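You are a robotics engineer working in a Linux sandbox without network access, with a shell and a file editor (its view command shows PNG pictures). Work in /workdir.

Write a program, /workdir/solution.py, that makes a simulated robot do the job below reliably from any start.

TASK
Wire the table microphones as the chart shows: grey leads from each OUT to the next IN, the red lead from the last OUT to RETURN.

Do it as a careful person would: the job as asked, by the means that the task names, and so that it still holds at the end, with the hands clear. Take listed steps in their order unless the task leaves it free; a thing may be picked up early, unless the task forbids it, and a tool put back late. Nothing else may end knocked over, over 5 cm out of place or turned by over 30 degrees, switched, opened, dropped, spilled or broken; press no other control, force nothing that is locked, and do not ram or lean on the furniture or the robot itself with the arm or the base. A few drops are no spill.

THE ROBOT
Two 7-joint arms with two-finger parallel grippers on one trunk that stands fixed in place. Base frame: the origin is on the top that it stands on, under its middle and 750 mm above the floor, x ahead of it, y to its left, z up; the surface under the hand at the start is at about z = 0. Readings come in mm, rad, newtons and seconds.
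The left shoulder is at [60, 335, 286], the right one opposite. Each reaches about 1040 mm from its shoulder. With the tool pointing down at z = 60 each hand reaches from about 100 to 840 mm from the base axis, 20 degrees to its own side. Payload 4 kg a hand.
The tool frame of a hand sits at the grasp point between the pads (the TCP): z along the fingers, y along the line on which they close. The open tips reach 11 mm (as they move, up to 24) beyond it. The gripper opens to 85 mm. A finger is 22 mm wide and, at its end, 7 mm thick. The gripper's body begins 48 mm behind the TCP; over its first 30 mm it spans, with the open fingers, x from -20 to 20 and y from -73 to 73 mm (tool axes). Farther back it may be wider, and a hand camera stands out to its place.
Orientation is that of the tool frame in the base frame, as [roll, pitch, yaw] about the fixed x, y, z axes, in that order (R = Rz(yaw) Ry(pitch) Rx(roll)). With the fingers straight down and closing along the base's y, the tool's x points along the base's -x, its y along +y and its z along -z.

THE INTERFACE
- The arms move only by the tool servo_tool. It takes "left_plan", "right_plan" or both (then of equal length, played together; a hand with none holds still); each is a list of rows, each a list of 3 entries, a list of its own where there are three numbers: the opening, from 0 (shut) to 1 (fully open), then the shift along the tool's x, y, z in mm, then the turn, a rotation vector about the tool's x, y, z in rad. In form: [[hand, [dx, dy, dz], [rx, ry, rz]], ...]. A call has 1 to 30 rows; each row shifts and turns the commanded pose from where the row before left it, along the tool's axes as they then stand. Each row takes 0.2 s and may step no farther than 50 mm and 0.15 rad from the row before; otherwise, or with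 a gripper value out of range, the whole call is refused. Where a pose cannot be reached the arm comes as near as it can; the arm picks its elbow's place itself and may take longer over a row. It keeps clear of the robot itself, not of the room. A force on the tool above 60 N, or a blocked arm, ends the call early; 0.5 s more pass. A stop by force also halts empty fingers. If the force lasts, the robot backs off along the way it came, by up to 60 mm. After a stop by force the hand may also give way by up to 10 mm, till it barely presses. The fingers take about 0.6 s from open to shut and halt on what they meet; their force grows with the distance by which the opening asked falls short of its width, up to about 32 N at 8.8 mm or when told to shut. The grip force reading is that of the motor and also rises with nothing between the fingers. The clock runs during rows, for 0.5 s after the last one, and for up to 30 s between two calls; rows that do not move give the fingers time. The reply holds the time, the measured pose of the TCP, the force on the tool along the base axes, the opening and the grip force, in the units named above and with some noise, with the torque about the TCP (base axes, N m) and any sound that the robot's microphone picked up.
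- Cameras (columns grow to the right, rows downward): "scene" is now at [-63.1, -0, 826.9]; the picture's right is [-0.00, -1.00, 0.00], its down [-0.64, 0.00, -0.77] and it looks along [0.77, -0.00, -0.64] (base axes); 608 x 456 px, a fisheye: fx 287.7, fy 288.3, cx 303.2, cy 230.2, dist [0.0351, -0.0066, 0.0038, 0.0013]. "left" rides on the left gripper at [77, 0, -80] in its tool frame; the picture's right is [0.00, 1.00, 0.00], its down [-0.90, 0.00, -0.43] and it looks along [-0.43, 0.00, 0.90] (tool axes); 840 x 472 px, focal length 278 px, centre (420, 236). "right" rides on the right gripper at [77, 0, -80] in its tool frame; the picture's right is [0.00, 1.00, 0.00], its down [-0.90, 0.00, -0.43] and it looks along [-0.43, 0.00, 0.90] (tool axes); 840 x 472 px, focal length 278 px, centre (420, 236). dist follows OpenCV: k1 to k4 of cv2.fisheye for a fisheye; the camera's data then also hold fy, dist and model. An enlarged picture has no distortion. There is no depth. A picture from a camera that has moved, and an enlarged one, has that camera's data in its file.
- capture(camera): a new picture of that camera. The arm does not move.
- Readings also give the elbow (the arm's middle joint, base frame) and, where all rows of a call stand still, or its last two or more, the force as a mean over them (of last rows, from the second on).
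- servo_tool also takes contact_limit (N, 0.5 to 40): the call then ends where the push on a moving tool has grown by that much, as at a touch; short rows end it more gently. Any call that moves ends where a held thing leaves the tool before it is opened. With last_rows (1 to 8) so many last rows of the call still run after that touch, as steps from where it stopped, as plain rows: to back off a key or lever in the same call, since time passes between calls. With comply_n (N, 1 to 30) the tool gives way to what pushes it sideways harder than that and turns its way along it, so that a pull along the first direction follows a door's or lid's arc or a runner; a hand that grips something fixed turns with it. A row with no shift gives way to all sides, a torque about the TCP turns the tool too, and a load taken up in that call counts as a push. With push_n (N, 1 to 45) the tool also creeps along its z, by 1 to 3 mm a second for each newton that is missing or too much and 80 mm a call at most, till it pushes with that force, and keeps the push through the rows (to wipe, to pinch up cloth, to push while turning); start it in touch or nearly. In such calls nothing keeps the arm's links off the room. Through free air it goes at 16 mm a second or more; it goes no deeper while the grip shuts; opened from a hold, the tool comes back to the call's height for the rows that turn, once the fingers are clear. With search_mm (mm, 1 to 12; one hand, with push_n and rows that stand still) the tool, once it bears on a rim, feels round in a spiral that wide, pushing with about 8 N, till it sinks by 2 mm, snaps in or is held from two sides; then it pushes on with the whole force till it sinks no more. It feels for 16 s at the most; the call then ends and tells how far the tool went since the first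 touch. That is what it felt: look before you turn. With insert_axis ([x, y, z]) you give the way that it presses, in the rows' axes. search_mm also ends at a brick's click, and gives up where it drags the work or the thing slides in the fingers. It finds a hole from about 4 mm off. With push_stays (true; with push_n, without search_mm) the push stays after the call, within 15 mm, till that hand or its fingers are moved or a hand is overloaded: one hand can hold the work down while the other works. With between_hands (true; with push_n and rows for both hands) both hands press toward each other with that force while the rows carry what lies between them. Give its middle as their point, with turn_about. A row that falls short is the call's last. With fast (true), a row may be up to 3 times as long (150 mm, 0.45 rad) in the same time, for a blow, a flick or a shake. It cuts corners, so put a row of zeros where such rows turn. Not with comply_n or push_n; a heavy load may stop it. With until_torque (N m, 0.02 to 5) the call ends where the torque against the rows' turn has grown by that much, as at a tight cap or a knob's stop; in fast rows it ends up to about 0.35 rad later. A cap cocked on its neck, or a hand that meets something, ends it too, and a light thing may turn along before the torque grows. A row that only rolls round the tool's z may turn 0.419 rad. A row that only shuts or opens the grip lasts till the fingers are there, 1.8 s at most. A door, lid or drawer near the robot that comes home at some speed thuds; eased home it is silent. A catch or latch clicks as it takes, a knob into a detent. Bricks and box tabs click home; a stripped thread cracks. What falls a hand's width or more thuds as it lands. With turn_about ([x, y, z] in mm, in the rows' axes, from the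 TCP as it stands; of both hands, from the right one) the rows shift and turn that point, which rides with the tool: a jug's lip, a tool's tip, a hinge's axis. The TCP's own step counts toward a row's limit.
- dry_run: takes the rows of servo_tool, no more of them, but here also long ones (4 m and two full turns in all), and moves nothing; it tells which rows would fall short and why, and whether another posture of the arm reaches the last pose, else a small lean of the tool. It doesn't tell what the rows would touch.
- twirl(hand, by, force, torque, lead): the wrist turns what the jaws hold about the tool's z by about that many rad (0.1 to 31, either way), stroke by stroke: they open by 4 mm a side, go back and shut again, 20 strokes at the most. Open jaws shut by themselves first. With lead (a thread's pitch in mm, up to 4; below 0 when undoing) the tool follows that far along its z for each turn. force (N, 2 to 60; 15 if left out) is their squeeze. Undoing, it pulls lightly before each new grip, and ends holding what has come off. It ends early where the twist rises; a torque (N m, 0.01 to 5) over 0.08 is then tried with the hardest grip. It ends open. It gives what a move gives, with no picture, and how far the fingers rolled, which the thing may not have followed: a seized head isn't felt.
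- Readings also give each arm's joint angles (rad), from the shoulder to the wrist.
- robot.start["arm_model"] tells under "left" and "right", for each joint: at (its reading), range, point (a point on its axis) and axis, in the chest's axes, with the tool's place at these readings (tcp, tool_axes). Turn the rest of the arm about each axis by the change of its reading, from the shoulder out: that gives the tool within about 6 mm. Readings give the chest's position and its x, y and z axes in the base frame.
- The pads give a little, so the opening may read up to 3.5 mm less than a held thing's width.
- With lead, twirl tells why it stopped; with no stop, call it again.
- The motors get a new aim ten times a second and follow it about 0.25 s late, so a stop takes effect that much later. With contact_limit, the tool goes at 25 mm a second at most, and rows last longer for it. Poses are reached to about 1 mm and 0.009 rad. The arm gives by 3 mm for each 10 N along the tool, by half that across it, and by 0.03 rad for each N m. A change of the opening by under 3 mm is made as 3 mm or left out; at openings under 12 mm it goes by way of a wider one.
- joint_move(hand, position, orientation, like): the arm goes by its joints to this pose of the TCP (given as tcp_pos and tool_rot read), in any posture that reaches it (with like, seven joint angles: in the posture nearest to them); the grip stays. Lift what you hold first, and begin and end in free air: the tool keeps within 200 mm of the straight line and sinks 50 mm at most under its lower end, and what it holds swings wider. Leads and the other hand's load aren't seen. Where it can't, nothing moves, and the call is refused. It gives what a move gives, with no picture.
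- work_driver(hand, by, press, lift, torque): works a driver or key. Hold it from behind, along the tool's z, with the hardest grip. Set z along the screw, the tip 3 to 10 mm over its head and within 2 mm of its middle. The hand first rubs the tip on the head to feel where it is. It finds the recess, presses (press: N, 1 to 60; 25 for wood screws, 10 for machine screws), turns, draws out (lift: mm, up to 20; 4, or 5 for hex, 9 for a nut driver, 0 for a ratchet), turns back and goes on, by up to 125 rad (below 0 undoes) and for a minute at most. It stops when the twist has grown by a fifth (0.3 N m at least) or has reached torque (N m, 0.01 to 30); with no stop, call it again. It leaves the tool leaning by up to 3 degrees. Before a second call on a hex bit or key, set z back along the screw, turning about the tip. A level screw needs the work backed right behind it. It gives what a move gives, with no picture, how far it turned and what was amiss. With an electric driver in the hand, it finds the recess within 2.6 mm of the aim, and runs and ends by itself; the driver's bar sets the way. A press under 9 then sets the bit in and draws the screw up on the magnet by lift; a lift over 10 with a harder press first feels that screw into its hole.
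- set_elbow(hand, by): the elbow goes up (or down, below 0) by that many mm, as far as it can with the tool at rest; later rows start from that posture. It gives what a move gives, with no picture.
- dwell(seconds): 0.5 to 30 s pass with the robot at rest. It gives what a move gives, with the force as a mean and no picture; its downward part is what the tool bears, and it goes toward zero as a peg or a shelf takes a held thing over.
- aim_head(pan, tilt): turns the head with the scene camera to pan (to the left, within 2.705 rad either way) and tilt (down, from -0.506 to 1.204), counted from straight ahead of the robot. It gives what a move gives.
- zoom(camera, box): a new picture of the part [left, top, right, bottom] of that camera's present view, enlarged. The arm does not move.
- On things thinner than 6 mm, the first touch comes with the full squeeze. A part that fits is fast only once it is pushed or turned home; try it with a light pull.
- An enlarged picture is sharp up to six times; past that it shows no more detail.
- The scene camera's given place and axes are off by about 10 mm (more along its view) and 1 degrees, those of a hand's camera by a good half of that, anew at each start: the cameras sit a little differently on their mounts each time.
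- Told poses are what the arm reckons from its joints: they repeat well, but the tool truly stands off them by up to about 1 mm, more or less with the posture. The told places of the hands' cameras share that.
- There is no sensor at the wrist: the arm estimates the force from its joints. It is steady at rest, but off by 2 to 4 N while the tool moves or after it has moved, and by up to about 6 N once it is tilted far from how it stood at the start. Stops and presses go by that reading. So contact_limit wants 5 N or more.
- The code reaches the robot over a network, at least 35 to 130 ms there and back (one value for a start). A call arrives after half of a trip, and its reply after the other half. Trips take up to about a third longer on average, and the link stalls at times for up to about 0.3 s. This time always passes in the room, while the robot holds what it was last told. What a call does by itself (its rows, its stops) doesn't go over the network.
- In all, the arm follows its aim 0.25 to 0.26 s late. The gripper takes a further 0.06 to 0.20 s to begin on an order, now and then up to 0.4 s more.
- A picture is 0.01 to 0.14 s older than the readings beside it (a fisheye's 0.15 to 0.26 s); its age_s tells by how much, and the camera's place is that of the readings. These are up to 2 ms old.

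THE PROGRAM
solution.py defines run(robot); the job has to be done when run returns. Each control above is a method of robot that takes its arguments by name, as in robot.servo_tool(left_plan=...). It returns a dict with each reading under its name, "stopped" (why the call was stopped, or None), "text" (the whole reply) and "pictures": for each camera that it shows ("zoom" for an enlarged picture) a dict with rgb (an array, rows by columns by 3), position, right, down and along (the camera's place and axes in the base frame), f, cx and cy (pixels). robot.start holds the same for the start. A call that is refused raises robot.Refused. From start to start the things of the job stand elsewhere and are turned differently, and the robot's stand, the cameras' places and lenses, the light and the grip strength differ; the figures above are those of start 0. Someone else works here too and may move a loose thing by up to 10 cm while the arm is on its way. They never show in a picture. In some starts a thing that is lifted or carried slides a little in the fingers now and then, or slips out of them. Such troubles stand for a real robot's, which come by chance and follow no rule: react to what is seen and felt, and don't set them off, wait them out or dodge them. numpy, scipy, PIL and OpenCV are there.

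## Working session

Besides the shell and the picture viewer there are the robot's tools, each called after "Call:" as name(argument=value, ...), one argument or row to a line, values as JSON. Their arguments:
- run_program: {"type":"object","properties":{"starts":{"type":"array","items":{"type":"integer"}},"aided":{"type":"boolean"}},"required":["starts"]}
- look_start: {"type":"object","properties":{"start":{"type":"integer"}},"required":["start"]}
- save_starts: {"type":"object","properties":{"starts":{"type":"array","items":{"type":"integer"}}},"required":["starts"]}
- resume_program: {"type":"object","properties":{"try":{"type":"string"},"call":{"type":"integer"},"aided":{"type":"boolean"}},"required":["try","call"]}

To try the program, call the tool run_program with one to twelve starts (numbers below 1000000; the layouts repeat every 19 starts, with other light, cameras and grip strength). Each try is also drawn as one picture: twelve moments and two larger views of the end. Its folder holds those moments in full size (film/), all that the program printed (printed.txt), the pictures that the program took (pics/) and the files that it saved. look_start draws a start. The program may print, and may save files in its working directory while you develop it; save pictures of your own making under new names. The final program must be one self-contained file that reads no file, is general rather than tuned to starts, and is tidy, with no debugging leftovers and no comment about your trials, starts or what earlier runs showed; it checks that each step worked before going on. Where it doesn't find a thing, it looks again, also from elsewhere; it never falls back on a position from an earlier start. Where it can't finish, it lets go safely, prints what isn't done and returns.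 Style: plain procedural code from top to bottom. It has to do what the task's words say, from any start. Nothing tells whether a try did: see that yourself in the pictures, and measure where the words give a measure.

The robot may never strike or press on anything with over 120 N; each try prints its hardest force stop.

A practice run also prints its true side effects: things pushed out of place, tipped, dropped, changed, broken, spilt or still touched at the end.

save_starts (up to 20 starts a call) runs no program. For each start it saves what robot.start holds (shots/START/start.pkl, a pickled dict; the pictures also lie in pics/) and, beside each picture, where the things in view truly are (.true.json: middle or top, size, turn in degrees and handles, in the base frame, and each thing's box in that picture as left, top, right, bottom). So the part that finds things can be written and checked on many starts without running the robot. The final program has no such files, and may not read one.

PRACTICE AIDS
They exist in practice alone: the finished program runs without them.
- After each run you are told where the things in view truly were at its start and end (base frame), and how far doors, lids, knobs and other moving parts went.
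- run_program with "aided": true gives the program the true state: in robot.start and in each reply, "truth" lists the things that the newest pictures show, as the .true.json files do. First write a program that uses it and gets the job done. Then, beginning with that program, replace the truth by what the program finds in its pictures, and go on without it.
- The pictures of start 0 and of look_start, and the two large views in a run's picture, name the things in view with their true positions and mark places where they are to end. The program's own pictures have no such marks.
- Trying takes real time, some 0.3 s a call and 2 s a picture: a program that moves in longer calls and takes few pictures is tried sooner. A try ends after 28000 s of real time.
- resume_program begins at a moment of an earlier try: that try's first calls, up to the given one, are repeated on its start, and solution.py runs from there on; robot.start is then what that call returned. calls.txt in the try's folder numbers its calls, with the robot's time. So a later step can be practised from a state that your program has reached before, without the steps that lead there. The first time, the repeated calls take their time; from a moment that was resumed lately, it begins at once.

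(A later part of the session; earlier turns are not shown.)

View /tmp/v.png

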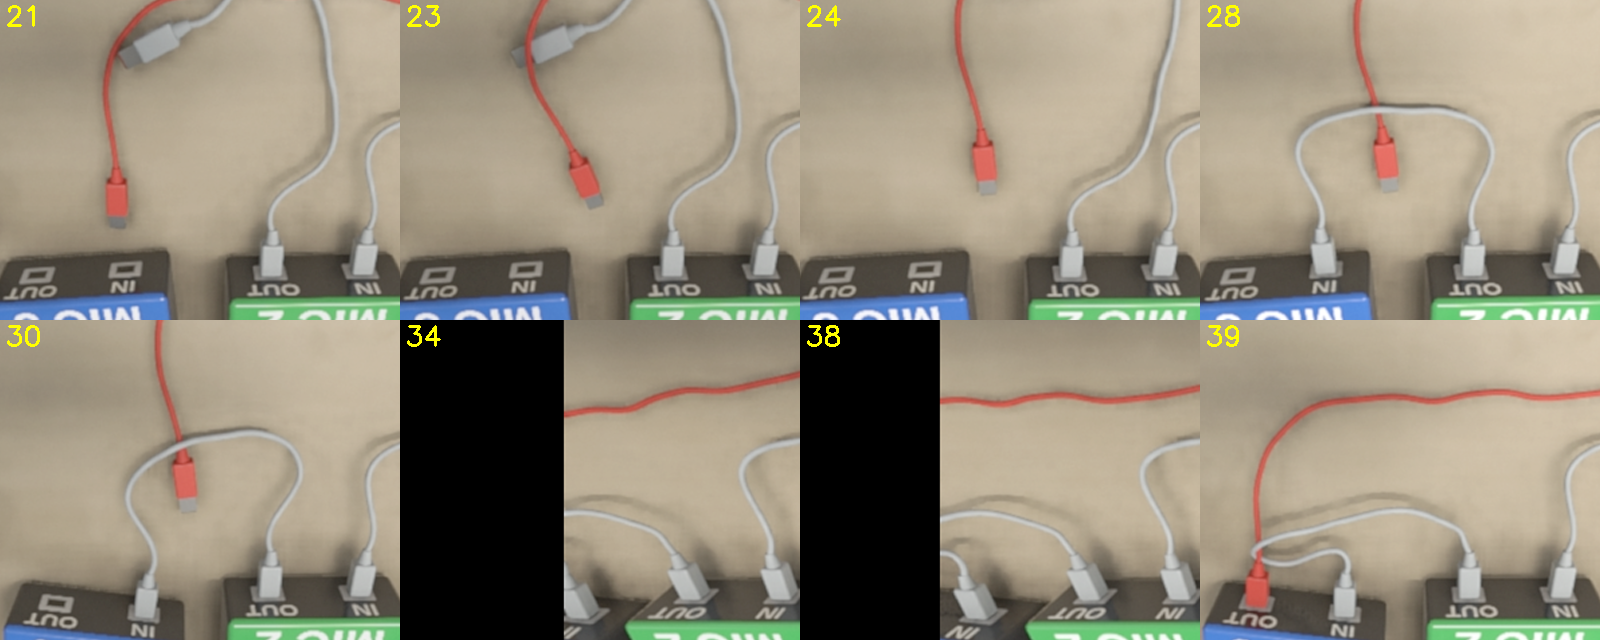

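```bash
cd /workdir && ls && wc -l src/*.py && cat src/40_job.py
```

```text
__pycache__
build.sh
dev
dump.py
pics
runs
shots
solution.py
src
start0
  247 src/10_head.py
  125 src/20_row.py
  152 src/25_leads.py
  255 src/30_move.py
  564 src/40_job.py
 1343 total


# ---------------------------------------------------------------- looking round

def seat_of(rig, socket, gap=0.0):
    """The pose of a plug that is home in this socket, or that many mm short of it."""
    return beyond(rig['boxes'][socket[0]], -BODY[0] - gap, socket_side(socket))


def row_of(rig):
    """The pose of the whole row of boxes: the middle of their fronts, heading into them."""
    places = np.array([rig['boxes'][name][:2] for name in BOXES])
    return np.r_[places.mean(0), bearing(places[2:].sum(0) - places[:2].sum(0)) + np.pi / 2]


def along_row(rig, place):
    """How far a place lies to the left of the row's middle."""
    return to_own(row_of(rig), [place[0], place[1], 0.0])[1]


def hands_for(rig, place):
    """The hands whose shoulders are on the leads' side of the row, the nearer one first."""
    nearest = sorted(HANDS, key=lambda hand: np.linalg.norm(shoulder_of(rig, hand)[:2] - place[:2]))
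    return [hand for hand in nearest if to_own(row_of(rig), shoulder_of(rig, hand))[0] < 0] or nearest


def locate_row(rig):
    """Lift both hands out of the head's sight and find the boxes roughly."""
    for hand in HANDS:
        now, aloft = stance_of(rig, hand), parking(rig, hand)
        move(rig, hand, [shifted(now, UP * max(aloft[2] - now[2], 0.0)), aloft])
    size = np.array(rig['robot'].start['pictures']['scene']['rgb'].shape[1::-1] * 2)
    for pan, tilt in ((0.0, 1.0), (-0.4, 0.9), (0.4, 0.9), (0.0, 0.7), (0.0, 1.2)):
        order(rig, 'aim_head', pan=pan, tilt=tilt)
        picture = rig['robot'].zoom(camera='scene', box=(size * [0.17, 0.13, 0.83, 0.79]).tolist())['pictures']['zoom']
        boxes = find_row({'at': np.array(picture['position']), 'f': picture['f'], 'rgb': picture['rgb'],
                          'axes': np.array([picture['right'], picture['down'], picture['along']]),
                          'centre': np.array([picture['cx'], picture['cy']]) - 0.5})
        if boxes:
            return boxes
    raise Miss('the microphones were not found')


def calibrate(rig, hand):
    """Learn how a hand's camera sits on its mount, over the table before the row."""
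    if hand in rig['mount']:
        return
    park(rig, other(hand))
    row = row_of(rig)
    for before, aside in ((200, 0), (230, 70), (200, -70)):
        travel(rig, hand, route(rig, hand, [np.r_[to_world(row, [-before, aside, 90]), row[2], 0, 0]]), 1.0, rest=3)
        picture = rig['robot'].zoom(camera=hand, box=[220, 230, 620, 455])['pictures']['zoom']
        mount = fit_camera_mount(picture, float(reading(rig, hand, 'grip_width')))
        if mount:
            rig['mount'][hand] = mount
            return
    raise Miss(f'the {hand} camera did not make out its fingers')


def review_box(rig, view, name, in_doubt):
    """Bring a box's pose up to date, and see whether the plugs that snapped into it are still there."""
    pose, plugged = rig['boxes'][name], [each for each in rig['snapped'] if each[0] == name]
    found = find_box(view, name, pose)
    if found is None:
        return
    for socket in plugged:
        seated = is_seated(view, colour_of(socket), beyond(found, -BODY[0], socket_side(socket)))
        if seated is not None:
            rig['seated'] = rig['seated'] | {socket} if seated else rig['seated'] - {socket}
    filled, moved = len(rig['seated'].intersection(plugged)), np.linalg.norm(found[:2] - pose[:2]) > 12
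    if filled < 2 and (in_doubt or moved or not filled):
        fitted = fit_box(view, name, found)
        rig['boxes'][name] = pose if fitted is None else fitted
    elif moved:
        rig['boxes'][name] = found


def survey(rig, socket, viewpoint):
    """Look from above at the table before a socket; gives a map of it and the view."""
    row = row_of(rig)
    ends = [socket] if colour_of(socket) == 'red' else [socket, partner_of(socket)]
    aside = np.clip(np.mean([along_row(rig, seat_of(rig, end)) for end in ends]), -190, 190)
    back, shift = VIEWPOINTS[viewpoint % len(VIEWPOINTS)]
    middle = np.array([-115.0 - back, np.clip(aside + shift, -230, 230), 0.0])
    camera = to_world(row, middle + [min(back, 60) - 135, 0, 400])
    stance = stance_with(CAMERA_AT, camera, row[2], 0.15 - min(back, 60) / 400)
    *spare, hand = hands_for(rig, stance)
    for each in (*spare, hand):
        calibrate(rig, each)
    park(rig, other(hand))
    homeward = direction(row[2] + np.pi / 2) * (along_row(rig, parking(rig, hand)) - middle[1])
    for share in (0.0, 0.1, 0.25, 0.45):
        way = route(rig, hand, [shifted(stance, share * homeward)])
        if way:
            break
        park(rig, hand)
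    travel(rig, hand, way, 1.0, rest=2)
    view = look(rig, hand, to_world(row, middle), 760)
    if spare:
        park(rig, hand)
    for name in BOXES:
        if abs(along_row(rig, rig['boxes'][name]) - middle[1]) < 280 and not back:
            review_box(rig, view, name, viewpoint > 0)
    return map_table(view, rig['boxes'], beyond(row, middle[0] - 200, middle[1] - 350), 420, 700), view


def loose_plugs(rig, colour, table, view):
    taken = [on_level(view, project(view, to_world(seat_of(rig, each), [-5, 0, SOCKET_HEIGHT])), LYING_HEIGHT)
             for each in rig['seated']]
    return [plug for plug in find_plugs(table, colour, ALL_ROUND)
            if all(np.linalg.norm(plug[:2] - place[:2]) > 16 for place in taken)]


def spare_link(table, plug, others):
    """How unlikely it is that a grey plug is joined to any of the others."""
    steps = follow_cable(table, 'grey', boot_of(plug), GREY_CABLE + 30)
    return min([link_cost(steps, each) for each in others] + [50.0])


def choose_plug(rig, socket, plugs, table, view):
    """The loose plug that belongs in this socket, the run of its cable, and whether the choice is beyond doubt.

    The plug is None where the run is seen but not the plug at its end. Gives None where neither is seen.
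    """
    colour, partner = colour_of(socket), partner_of(socket)
    plugs, lead = list(plugs), np.inf
    if colour == 'red':
        plugs.sort(key=lambda plug: np.linalg.norm(plug[:2] - seat_of(rig, socket)[:2]))
    elif partner not in rig['seated']:
        plugs.sort(key=lambda plug: np.sign(socket_side(socket)) * along_row(rig, plug))
    else:
        boot = boot_of(seat_of(rig, partner))
        boot[:2] = on_level(view, project(view, np.r_[boot[:2], SOCKET_HEIGHT]), LYING_HEIGHT)[:2]
        steps = follow_cable(table, colour, boot, GREY_CABLE + 30)
        plugs.sort(key=lambda plug: link_cost(steps, plug))
        costs = [link_cost(steps, plug) for plug in plugs] + [np.inf, np.inf]
        count = int(GREY_CABLE / CABLE_STEP) - 8
        if costs[0] > steps[count - 1][1][0] + 25 or costs[0] > 60:
            if steps[count - 1][1][0] > 35:
                return None
            return None, cable_run(steps, count)[::-1] + [0, 0, np.pi], False
        lead = costs[1] - costs[0]
        if lead < 15:
            lead += spare_link(table, plugs[0], plugs[2:]) - spare_link(table, plugs[1], plugs[2:])
            plugs[0] = plugs[0 if lead > 0 else 1]
    if not plugs:
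        return None
    return plugs[0], cable_of(table, colour, plugs[0], 260 if colour == 'red' else 140), abs(lead) > 8


def search(rig, socket, first):
    """Look from one viewpoint after another for a socket's lead; gives the map, the loose plugs and the choice."""
    for viewpoint in range(first, first + len(VIEWPOINTS)):
        table, view = survey(rig, socket, viewpoint)
        if socket != next_socket(rig):
            raise Miss('a plug has come out of its socket')
        loose = {colour: loose_plugs(rig, colour, table, view) for colour in ('grey', 'red')}
        choice = choose_plug(rig, socket, loose[colour_of(socket)], table, view)
        if choice:
            return table, loose, choice
    raise Miss('the lead was not found')


# ---------------------------------------------------------------- planning

def grasp_stance(plug, lean, height):
    """The stance whose finger tips hold a plug at this pose, their lowest corner at this height."""
    tips = to_world(plug, [4 * lean - 7, 0, height + 11 * abs(np.sin(lean))])
    return stance_with([0, 0, SHUT_TIP - 0.3], tips, plug[2], lean)


def socket_stance(rig, socket, gap, lean, height):
    return grasp_stance(seat_of(rig, socket, gap), lean, height + SOCKET_HEIGHT - BODY[2])


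def viewing_stance(rig, socket, lean):
    """Where the camera sees both sockets of the box between the open fingers."""
    return grasp_stance(beyond(rig['boxes'][socket[0]], -50), lean, 55.0)


def carrying(rig, socket, plug, lean, height):
    """The way of a held plug from the table to a little before its socket."""
    down, front = grasp_stance(plug, lean, height), socket_stance(rig, socket, FRONT_GAP, lean, height)
    return [down, shifted(down, UP * 48), shifted(front, UP * 24), front]


def insertion_works(rig, socket, plug, height):
    """Each hand and lean with room for the whole work on a plug, and the stances of that work."""
    balls = box_balls(rig)
    hands = hands_for(rig, beyond(rig['boxes'][socket[0]], 0, 8 * socket_side(socket)))
    for hand, lean in itertools.product(hands, (0.25, 0.1, 0.4, 0.0, 0.55, 0.7)):
        carry = carrying(rig, socket, plug, lean, height)
        work = chained(viewing_stance(rig, socket, lean),
                       [shifted(carry[0], UP * HOVER), *carry, socket_stance(rig, socket, -4.0, lean, height)])
        if in_span(rig, hand, work) and clearance(balls, between(work[1:-1], 10.0, 0.1)) > 5:
            yield hand, lean, work


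def holding_stances(rig, hand, socket, work):
    """Stances in which a hand's shut fingers bear on the socket's box, clear of the other's work; the best first."""
    name, box = socket[0], rig['boxes'][socket[0]]
    balls = np.concatenate([box_balls(rig, solid=False), hand_balls(work[0]), hand_balls(work[-1])])
    tilts = ((0.0, 0.0), (0.2, 0.0), (0.35, 0.0), (0.0, 0.25), (0.0, -0.25))
    ranked = []
    for turn in np.arange(0, 2 * np.pi, np.pi / 4):
        scored = []
        for depth, side, (lean, roll) in itertools.product(range(20, 96, 15), range(-54, 55, 18), tilts):
            tips = to_world(box, [depth, side, BOX_TOP + 11 * np.sin(lean) + 7 * abs(np.sin(roll))])
            stance = stance_with([0, 0, SHUT_TIP], tips, box[2] + turn, lean, roll)
            foot = to_own(box, tips + BOX_TOP * tool_axes(stance)[:, 2])
            if 15 < foot[0] < 100 and abs(foot[1]) < 56 and in_span(rig, hand, [stance]):
                strain = max(abs(winding_at(rig, hand, stance) - np.pi) - 2.2, 0.55 - wrist_bend(rig, hand, stance), 0)
                room = clearance(balls, [stance, shifted(stance, UP * 25)]) if strain < 0.3 else 0.0
                if room > 6:
                    scored.append((abs(side - socket_side(socket)) / 8 + 10 * (lean + abs(roll)) + 30 * strain
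                                   - min(room, 12), stance))
        ranked += sorted(scored, key=lambda each: each[0])[:1]
    return [stance for _, stance in sorted(ranked, key=lambda each: each[0])
            if clearance(hand_balls(stance), between(work, 15.0, 0.1)) > 5]


def plan_insertion(rig, socket, plug, height):
    """How one hand gets this plug home while the other holds the box, or None."""
    for hand, lean, work in insertion_works(rig, socket, plug, height):
        way = route(rig, hand, work)
        for hold in holding_stances(rig, other(hand), socket, work) if way else ():
            hold_way = route(rig, other(hand), [shifted(hold, UP * 25), hold], way)
            if hold_way and reachable(rig, (hand, way), (other(hand), [*hold_way, shifted(hold_way[-1], -UP * 25)]),
                                      (hand, chained(way[-1], work[1:]))):
                return {'hand': hand, 'lean': lean, 'height': height, 'way': way, 'hold': hold, 'hold way': hold_way}
    return None


def plan_shift(rig, start, goal, height, lift, turns):
    """How a hand takes a plug or a cable at one pose and lays it down at another, or None."""
    balls = box_balls(rig)
    for lean, turn, hand in itertools.product((0.1, -0.15, 0.4, -0.4, 0.65), turns, hands_for(rig, start)):
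        first, last = [grasp_stance(pose + [0, 0, turn], lean, height) for pose in (start, goal)]
        work = chained(shifted(first, UP * HOVER), [first, shifted(first, UP * lift), shifted(last, UP * lift),
                                                    last, shifted(last, UP * HOVER)])
        if in_span(rig, hand, work) and clearance(balls, between(work, 10.0, 0.1)) > 5:
            way = route(rig, hand, work)
            if way:
                return {'hand': hand, 'lean': lean, 'height': height, 'way': way, 'work': work}
    return None


def has_slack(rig, socket, place, behind):
    """Whether the point of this socket's cable that is so far behind its plug can be brought to a place."""
    partner = partner_of(socket)
    return (colour_of(socket) == 'red' or partner not in rig['seated']
            or np.linalg.norm((place - boot_of(seat_of(rig, partner)))[:2]) < GREY_CABLE - behind - 40)


def plan_fetching(rig, socket, table, plug, height):
    """How a hand lays the plug at a place from which, give or take a little, it can be taken and pushed in, or None."""
    seat, inner = seat_of(rig, socket), -np.sign(socket_side(socket))
    places = [beyond(seat, -gap, inner * aside) for gap in (55, 40, 85, 120) for aside in (22, 0, -25)]
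    places += [beyond(seat, -gap, inner * aside) for aside in (80, 140) for gap in (110, 160)]
    for place in sorted(places, key=lambda place: beside(table, 'taken', place, 0, 22) > 0.05):
        plan = has_slack(rig, socket, boot_of(place), 0) and plan_shift(rig, plug, place, height, 48.0, (0.0,))
        if plan and plan_insertion(rig, socket, beyond(place, -15), 1.8):
            return plan
    return None


def lies_before(rig, socket, plug):
    """Whether a loose plug would end up under the plug in this socket."""
    ahead, aside, _ = to_own(seat_of(rig, socket), plug * [1, 1, 0])
    return -60 < ahead < 13 and abs(aside) < 22


def plan_clearing(rig, table, plug, places, sockets):
    """How a hand lays a plug on the first of these places that is bare and not before the sockets, or None."""
    for place in places:
        if beside(table, 'taken', place, 0, 22) < 0.05 and not any(lies_before(rig, each, place) for each in sockets):
            plan = plan_shift(rig, plug, place, 1.8, 48.0, (0.0,))
            if plan:
                return plan
    return None


def plan_pull(rig, socket, table, run, lengths):
    """How a hand takes the cable as near its plug as it can and draws it back along itself, or None."""
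    for index, length in itertools.product(range(7, len(run) - 4, 6), lengths):
        spot = np.r_[run[index, :2], bearing(run[index - 3] - run[index + 3])]
        goal = beyond(spot, -length)
        if beside(table, 'taken', spot, 5, 15) > 0.05 or beside(table, 'bulky', spot, 15, 24) > 0.03:
            continue
        plan = has_slack(rig, socket, goal, index * CABLE_STEP) and plan_shift(rig, spot, goal, 0.3, 5.0, (0.0, np.pi))
        if plan:
            return plan
    return None


# ---------------------------------------------------------------- handling

def hold_down(rig, hand, stance):
    move(rig, hand, [shifted(stance, UP * 6), shifted(stance, -UP * 8)], step=3.5, contact_limit=6)
    if abs(stance_of(rig, hand)[2] - stance[2]) > 4:
        raise Miss('the holding hand did not meet the top of the box')
    order(rig, 'servo_tool', **{hand + '_plan': [[0.0, [0, 0, 0], [0, 0, 0]]] * 5}, push_n=HOLD_FORCE, push_stays=True)


def measure_box(rig, hand, name):
    view = look(rig, hand, to_world(rig['boxes'][name], [0, 0, SOCKET_HEIGHT]), 170)
    pose = fit_box(view, name, rig['boxes'][name])
    if pose is None:
        raise Miss(f'the sockets of {name} are not where they were')
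    rig['boxes'][name] = pose


def shut_on(rig, hand, stance):
    """Go down to a stance at the table and shut the fingers; gives the width of what they hold."""
    move(rig, hand, [shifted(stance, UP * 18)], step=25.0)
    move(rig, hand, [stance], step=5.0, rest=1, contact_limit=8)
    short = stance_of(rig, hand)[2] - stance[2]
    if short > 3.0:
        raise Miss('the fingers met something on the way down')
    settle(rig, hand, shifted(stance, UP * short))
    set_fingers(rig, hand, 0.0)
    return reading(rig, hand, 'grip_width')


def pick_plug(rig, colour, plug, plan):
    """Look at the plug from close by and shut the fingers on it; gives its pose and the height of the tips."""
    hand, lean, height = plan['hand'], plan['lean'], plan['height']
    hover = shifted(grasp_stance(plug, lean, height), UP * HOVER)
    travel(rig, hand, chained(stance_of(rig, hand), [hover]), 0.3, rest=3)
    view = look(rig, hand, to_world(plug, [-15, 0, LYING_HEIGHT]), 260)
    table = map_table(view, rig['boxes'], beyond(plug, -90, -60), 150, 120)
    near = [each for each in find_plugs(table, colour, np.arange(-0.4, 0.41, 0.04))
            if np.linalg.norm(each[:2] - plug[:2]) < 15 and abs(wrap(each[2] - plug[2])) < 0.5]
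    if not near:
        raise Miss('the plug is not where it was')
    plug = beyond(near[0], -3)
    down = grasp_stance(plug, lean, height)
    rig['snagged'] = True
    if is_covered(table, colour, near[0]):
        raise Miss('another lead lies over the plug')
    if not 14.0 < shut_on(rig, hand, down) < 16.5:
        raise Miss('the fingers did not shut on the flanks of the plug')
    rig['snagged'] = False
    return plug, height + stance_of(rig, hand)[2] - down[2]


def check_grip(rig, hand):
    if reading(rig, hand, 'grip_width') < 14:
        raise Miss('the plug slipped out of the fingers')


def carry(rig, hand, stances):
    arrived = move(rig, hand, stances, step=15.0, rest=2)
    check_grip(rig, hand)
    if not arrived:
        raise Miss('the plug was held up on its way')


def push_home(rig, hand, socket, lean, height):
    """Push the held plug into the socket till it snaps in.

    A plug that sits askew in the fingers wedges half way, and lifts the hand if it is nose down.
    The hand then tips about the socket's mouth, and keeps on that way while the plug gets farther.
    """
    short, tip = TIP_END - BODY[0] + 5, 0.0
    near, home = [socket_stance(rig, socket, gap, lean, height) for gap in (short, 0.0)]
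    inward, mouth = direction(home[3]), to_world(seat_of(rig, socket), [BODY[0], 0, SOCKET_HEIGHT])
    body_front = (mouth - home[:3]) @ tool_axes(home)
    balls = np.r_[box_balls(rig), hand_balls(stance_of(rig, other(hand)))]
    move(rig, hand, [near], step=4.0, rest=1)
    settle(rig, hand, near)
    for limit in (20, 20, 20, 20, 30, 30):
        start, before = stance_of(rig, hand), short
        move(rig, hand, [shifted(start, (short + 26) * inward)], step=1.6, contact_limit=limit if short > 1.5 else 30)
        if 'snap' in str(rig['reply'].get('heard')):
            return
        check_grip(rig, hand)
        if short <= 1.5:
            break
        here = stance_of(rig, hand)
        short = (mouth - here[:3] - tool_axes(here) @ body_front) @ inward
        tip = np.copysign(0.09, tip * (before - short - 0.5) if tip else here[2] - start[2])
        tipped = stance_with((mouth - here[:3]) @ tool_axes(here), mouth, here[3], here[4] + tip, here[5])
        if short > 1.5 and tipped[4] < 0.9 and clearance(balls, [tipped]) > 1:
            move(rig, hand, [tipped], rest=1)
    raise Miss('the plug did not snap in')


def plug_in(rig, socket, plug, plan):
    hand, lean = plan['hand'], plan['lean']
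    travel(rig, hand, plan['way'], 1.0, rest=3)
    measure_box(rig, hand, socket[0])
    travel(rig, other(hand), plan['hold way'], 0.0)
    hold_down(rig, other(hand), plan['hold'])
    measure_box(rig, hand, socket[0])
    plug, height = pick_plug(rig, colour_of(socket), plug, plan)
    rig['lay down'] = hand, [socket_stance(rig, socket, FRONT_GAP + 5, lean, height), grasp_stance(plug, lean, height)]
    carry(rig, hand, carrying(rig, socket, plug, lean, height)[1:])
    push_home(rig, hand, socket, lean, height)
    rig['lay down'] = None
    rig['snapped'].add(socket)
    rig['seated'].add(socket)


def shift_plug(rig, colour, plug, plan):
    hand = plan['hand']
    travel(rig, hand, plan['way'], 0.3)
    pick_plug(rig, colour, plug, plan)
    carry(rig, hand, [shifted(stance_of(rig, hand), UP * 48), plan['work'][3], shifted(plan['work'][4], UP * 12)])
    move(rig, hand, [plan['work'][4]], step=5.0, contact_limit=6)


def pull_cable(rig, plan):
    hand, work = plan['hand'], plan['work']
    travel(rig, hand, plan['way'], 0.25)
    if not 1.0 < shut_on(rig, hand, work[1]) < 11.0:
        raise Miss('the fingers did not get the cable')
    move(rig, hand, work[2:4], step=10.0, contact_limit=5)


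def make_room(rig, socket):
    """Ease a box round a little where one of its sockets lies too close to the robot's post for a hand."""
    name, box = socket[0], rig['boxes'][socket[0]]
    hand, inner = hands_for(rig, box)[0], -np.sign(socket_side(socket))
    stroke = (28.0, 14.0, 0.0)[rig['eased'][name]]
    work = [stance_with([-11, 0, SHUT_TIP], to_world(box, [depth, inner * side, height]), box[2], 0.2)
            for depth, side, height in ((-10, 50, 90), (-10, 50, 46), (0, 50, 46), (stroke, 50 + stroke / 3, 46),
                                        (stroke - 12, 50 + stroke / 3, 46), (stroke - 12, 50 + stroke / 3, 90))]
    way = route(rig, hand, work) if stroke else None
    travel(rig, hand, way, 0.0)
    rig['eased'][name] += 1
    if not move(rig, hand, work[1:2], step=8.0, contact_limit=8) or not move(rig, hand, work[2:4], step=3.0,
                                                                             contact_limit=25):
        raise Miss(f'{name} did not give way')
    move(rig, hand, work[4:], step=15.0)
    rig['boxes'][name] = beyond(box, 0.67 * stroke, 0.35 * inner * stroke) - [0, 0, inner * stroke / 165]
    travel(rig, hand, chained(stance_of(rig, hand), [viewing_stance(rig, socket, 0.2)]), 1.0, rest=3)
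    measure_box(rig, hand, name)


def clear_away(rig):
    """Lay down a plug that is still held, and lift both hands off the work."""
    if rig['lay down']:
        hand, (out, down) = rig['lay down']
        rig['lay down'] = None
        if reading(rig, hand, 'grip_width') > 10:
            move(rig, hand, [out], step=6.0)
            move(rig, hand, [shifted(out, UP * 24), shifted(down, UP * 48), shifted(down, UP * 12)], step=15.0)
            move(rig, hand, [down], step=5.0, contact_limit=6)
    for hand in HANDS:
        now = stance_of(rig, hand)
        if now[2] < 70:
            set_fingers(rig, hand, 0.32)
            move(rig, hand, [shifted(now, UP * 55 - 10 * direction(now[3]))], step=15.0)
    for hand in HANDS:
        now = stance_of(rig, hand)
        if clearance(box_balls(rig), [now]) < 6:
            move(rig, hand, [shifted(now, UP * 32)], step=12.0)


# ---------------------------------------------------------------- the job

def next_socket(rig):
    return next((socket for socket in rig['order'] if socket not in rig['seated']), None)


def sort_out(rig, go, viewpoint):
    """Lift a grey lead off another that it crosses, or else settle the order: the grey leads, then the red one.

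    The grey ones are begun from the end where a lead lies on top. If none does, they are begun from the end that
    they must go to, so that no loose plug ends up under a seated one.
    """
    table, _ = survey(rig, SOCKETS[2], viewpoint)
    plugs = find_plugs(table, 'grey', ALL_ROUND)
    if not plugs:
        raise Miss('no grey plug is in sight')
    offset = (np.mean([along_row(rig, plug) for plug in plugs])
              - np.mean([along_row(rig, seat_of(rig, socket)) for socket in SOCKETS[:6]]))
    backward, pair = offset > 20, crossed_pair(table, plugs)
    if pair:
        upper, lower = pair
        aside = -45 * np.sign(to_own(lower, upper * [1, 1, 0])[1])
        plan = go < 4 and plan_clearing(rig, table, upper, [beyond(lower, -back, aside) for back in (10, 35, 55)], SOCKETS)
        if plan:
            return shift_plug(rig, 'grey', upper, plan)
        backward = along_row(rig, upper) < along_row(rig, lower)
    rig['order'] = (SOCKETS[5::-1] if backward else SOCKETS[:6]) + SOCKETS[6:]


def serve(rig, socket, go, viewpoint):
    """One go at a socket: plug in the lead that belongs there, or take a step toward that."""
    colour = colour_of(socket)
    table, loose, (plug, run, certain) = search(rig, socket, viewpoint)
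    snagged, rig['snagged'] = rig['snagged'], False
    if plug is None or snagged or is_covered(table, colour, plug) or beside(table, 'bulky', plug, 15, 22) > 0.1:
        plan = plan_pull(rig, socket, table, run, (55, 35))
        if plan:
            return pull_cable(rig, plan)
    if plug is None:
        raise Miss('the plug is hidden and its cable out of reach')

    for its_colour, stray in [(each, stray) for each in loose for stray in loose[each] if stray is not plug]:
        spots = to_world(np.r_[stray[:2], seat_of(rig, socket)[2]], corners((-20, -55), (-50, 50), [0]))
        plan = (go < 4 and lies_before(rig, socket, stray)
                and plan_clearing(rig, table, stray, spots + [0, 0, stray[2]], rig['seated'] | {socket}))
        if plan:
            return shift_plug(rig, its_colour, stray, plan)

    height = 4.6 if beside(table, 'taken', plug, 12, 21) > 0.04 else 1.8
    rig['doubts'] = 0 if certain else rig['doubts'] + 1
    plan = rig['doubts'] not in (1, 2) and plan_insertion(rig, socket, plug, height)
    if plan:
        return plug_in(rig, socket, plug, plan)
    front = seat_of(rig, socket, FRONT_GAP)
    if np.linalg.norm(front[:2]) < 140 and not plan_insertion(rig, socket, front, height):
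        return make_room(rig, socket)
    plan = plan_fetching(rig, socket, table, plug, height)
    if plan:
        return shift_plug(rig, colour, plug, plan)
    plan = plan_pull(rig, socket, table, run, (100, 55, 35))
    if plan:
        return pull_cable(rig, plan)
    raise Miss('the lead lies where no hand can take it')


def wire(rig):
    """Serve the sockets one by one, till a last look along the row finds every plug in."""
    goes, misses = dict.fromkeys((*SOCKETS, None), 0), 0
    while goes[next_socket(rig)] < 22:
        socket = next_socket(rig)
        goes[socket] += 1
        try:
            clear_away(rig)
            for hand in HANDS:
                unflip(rig, hand)
            if not rig['order']:
                sort_out(rig, goes[socket], misses)
            elif socket:
                serve(rig, socket, goes[socket], misses)
            else:
                survey(rig, SOCKETS[0], 0)
                survey(rig, SOCKETS[5], 0)
                if next_socket(rig) is None:
                    return
            misses = 0
        except (Miss, rig['robot'].Refused) as miss:
            print(*(socket or ['Looking round']), '-', miss)
            misses += 1


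def run(robot):
    rig = {'robot': robot, 'reply': robot.start, 'opening': dict.fromkeys(HANDS, 1.0), 'mount': {}, 'boxes': {},
           'order': (), 'snapped': set(), 'seated': set(), 'lay down': None, 'snagged': False, 'doubts': 0,
           'eased': dict.fromkeys(BOXES, 0)}
    try:
        rig['boxes'] = locate_row(rig)
        wire(rig)
        clear_away(rig)
        for hand in HANDS:
            park(rig, hand)
    except (Miss, robot.Refused) as miss:
        print('Stopped -', miss)
    left = [' '.join(socket) for socket in SOCKETS if socket not in rig['seated']]
    print('Not plugged in: ' + ', '.join(left) if left else 'All eight plugs are in.')
```

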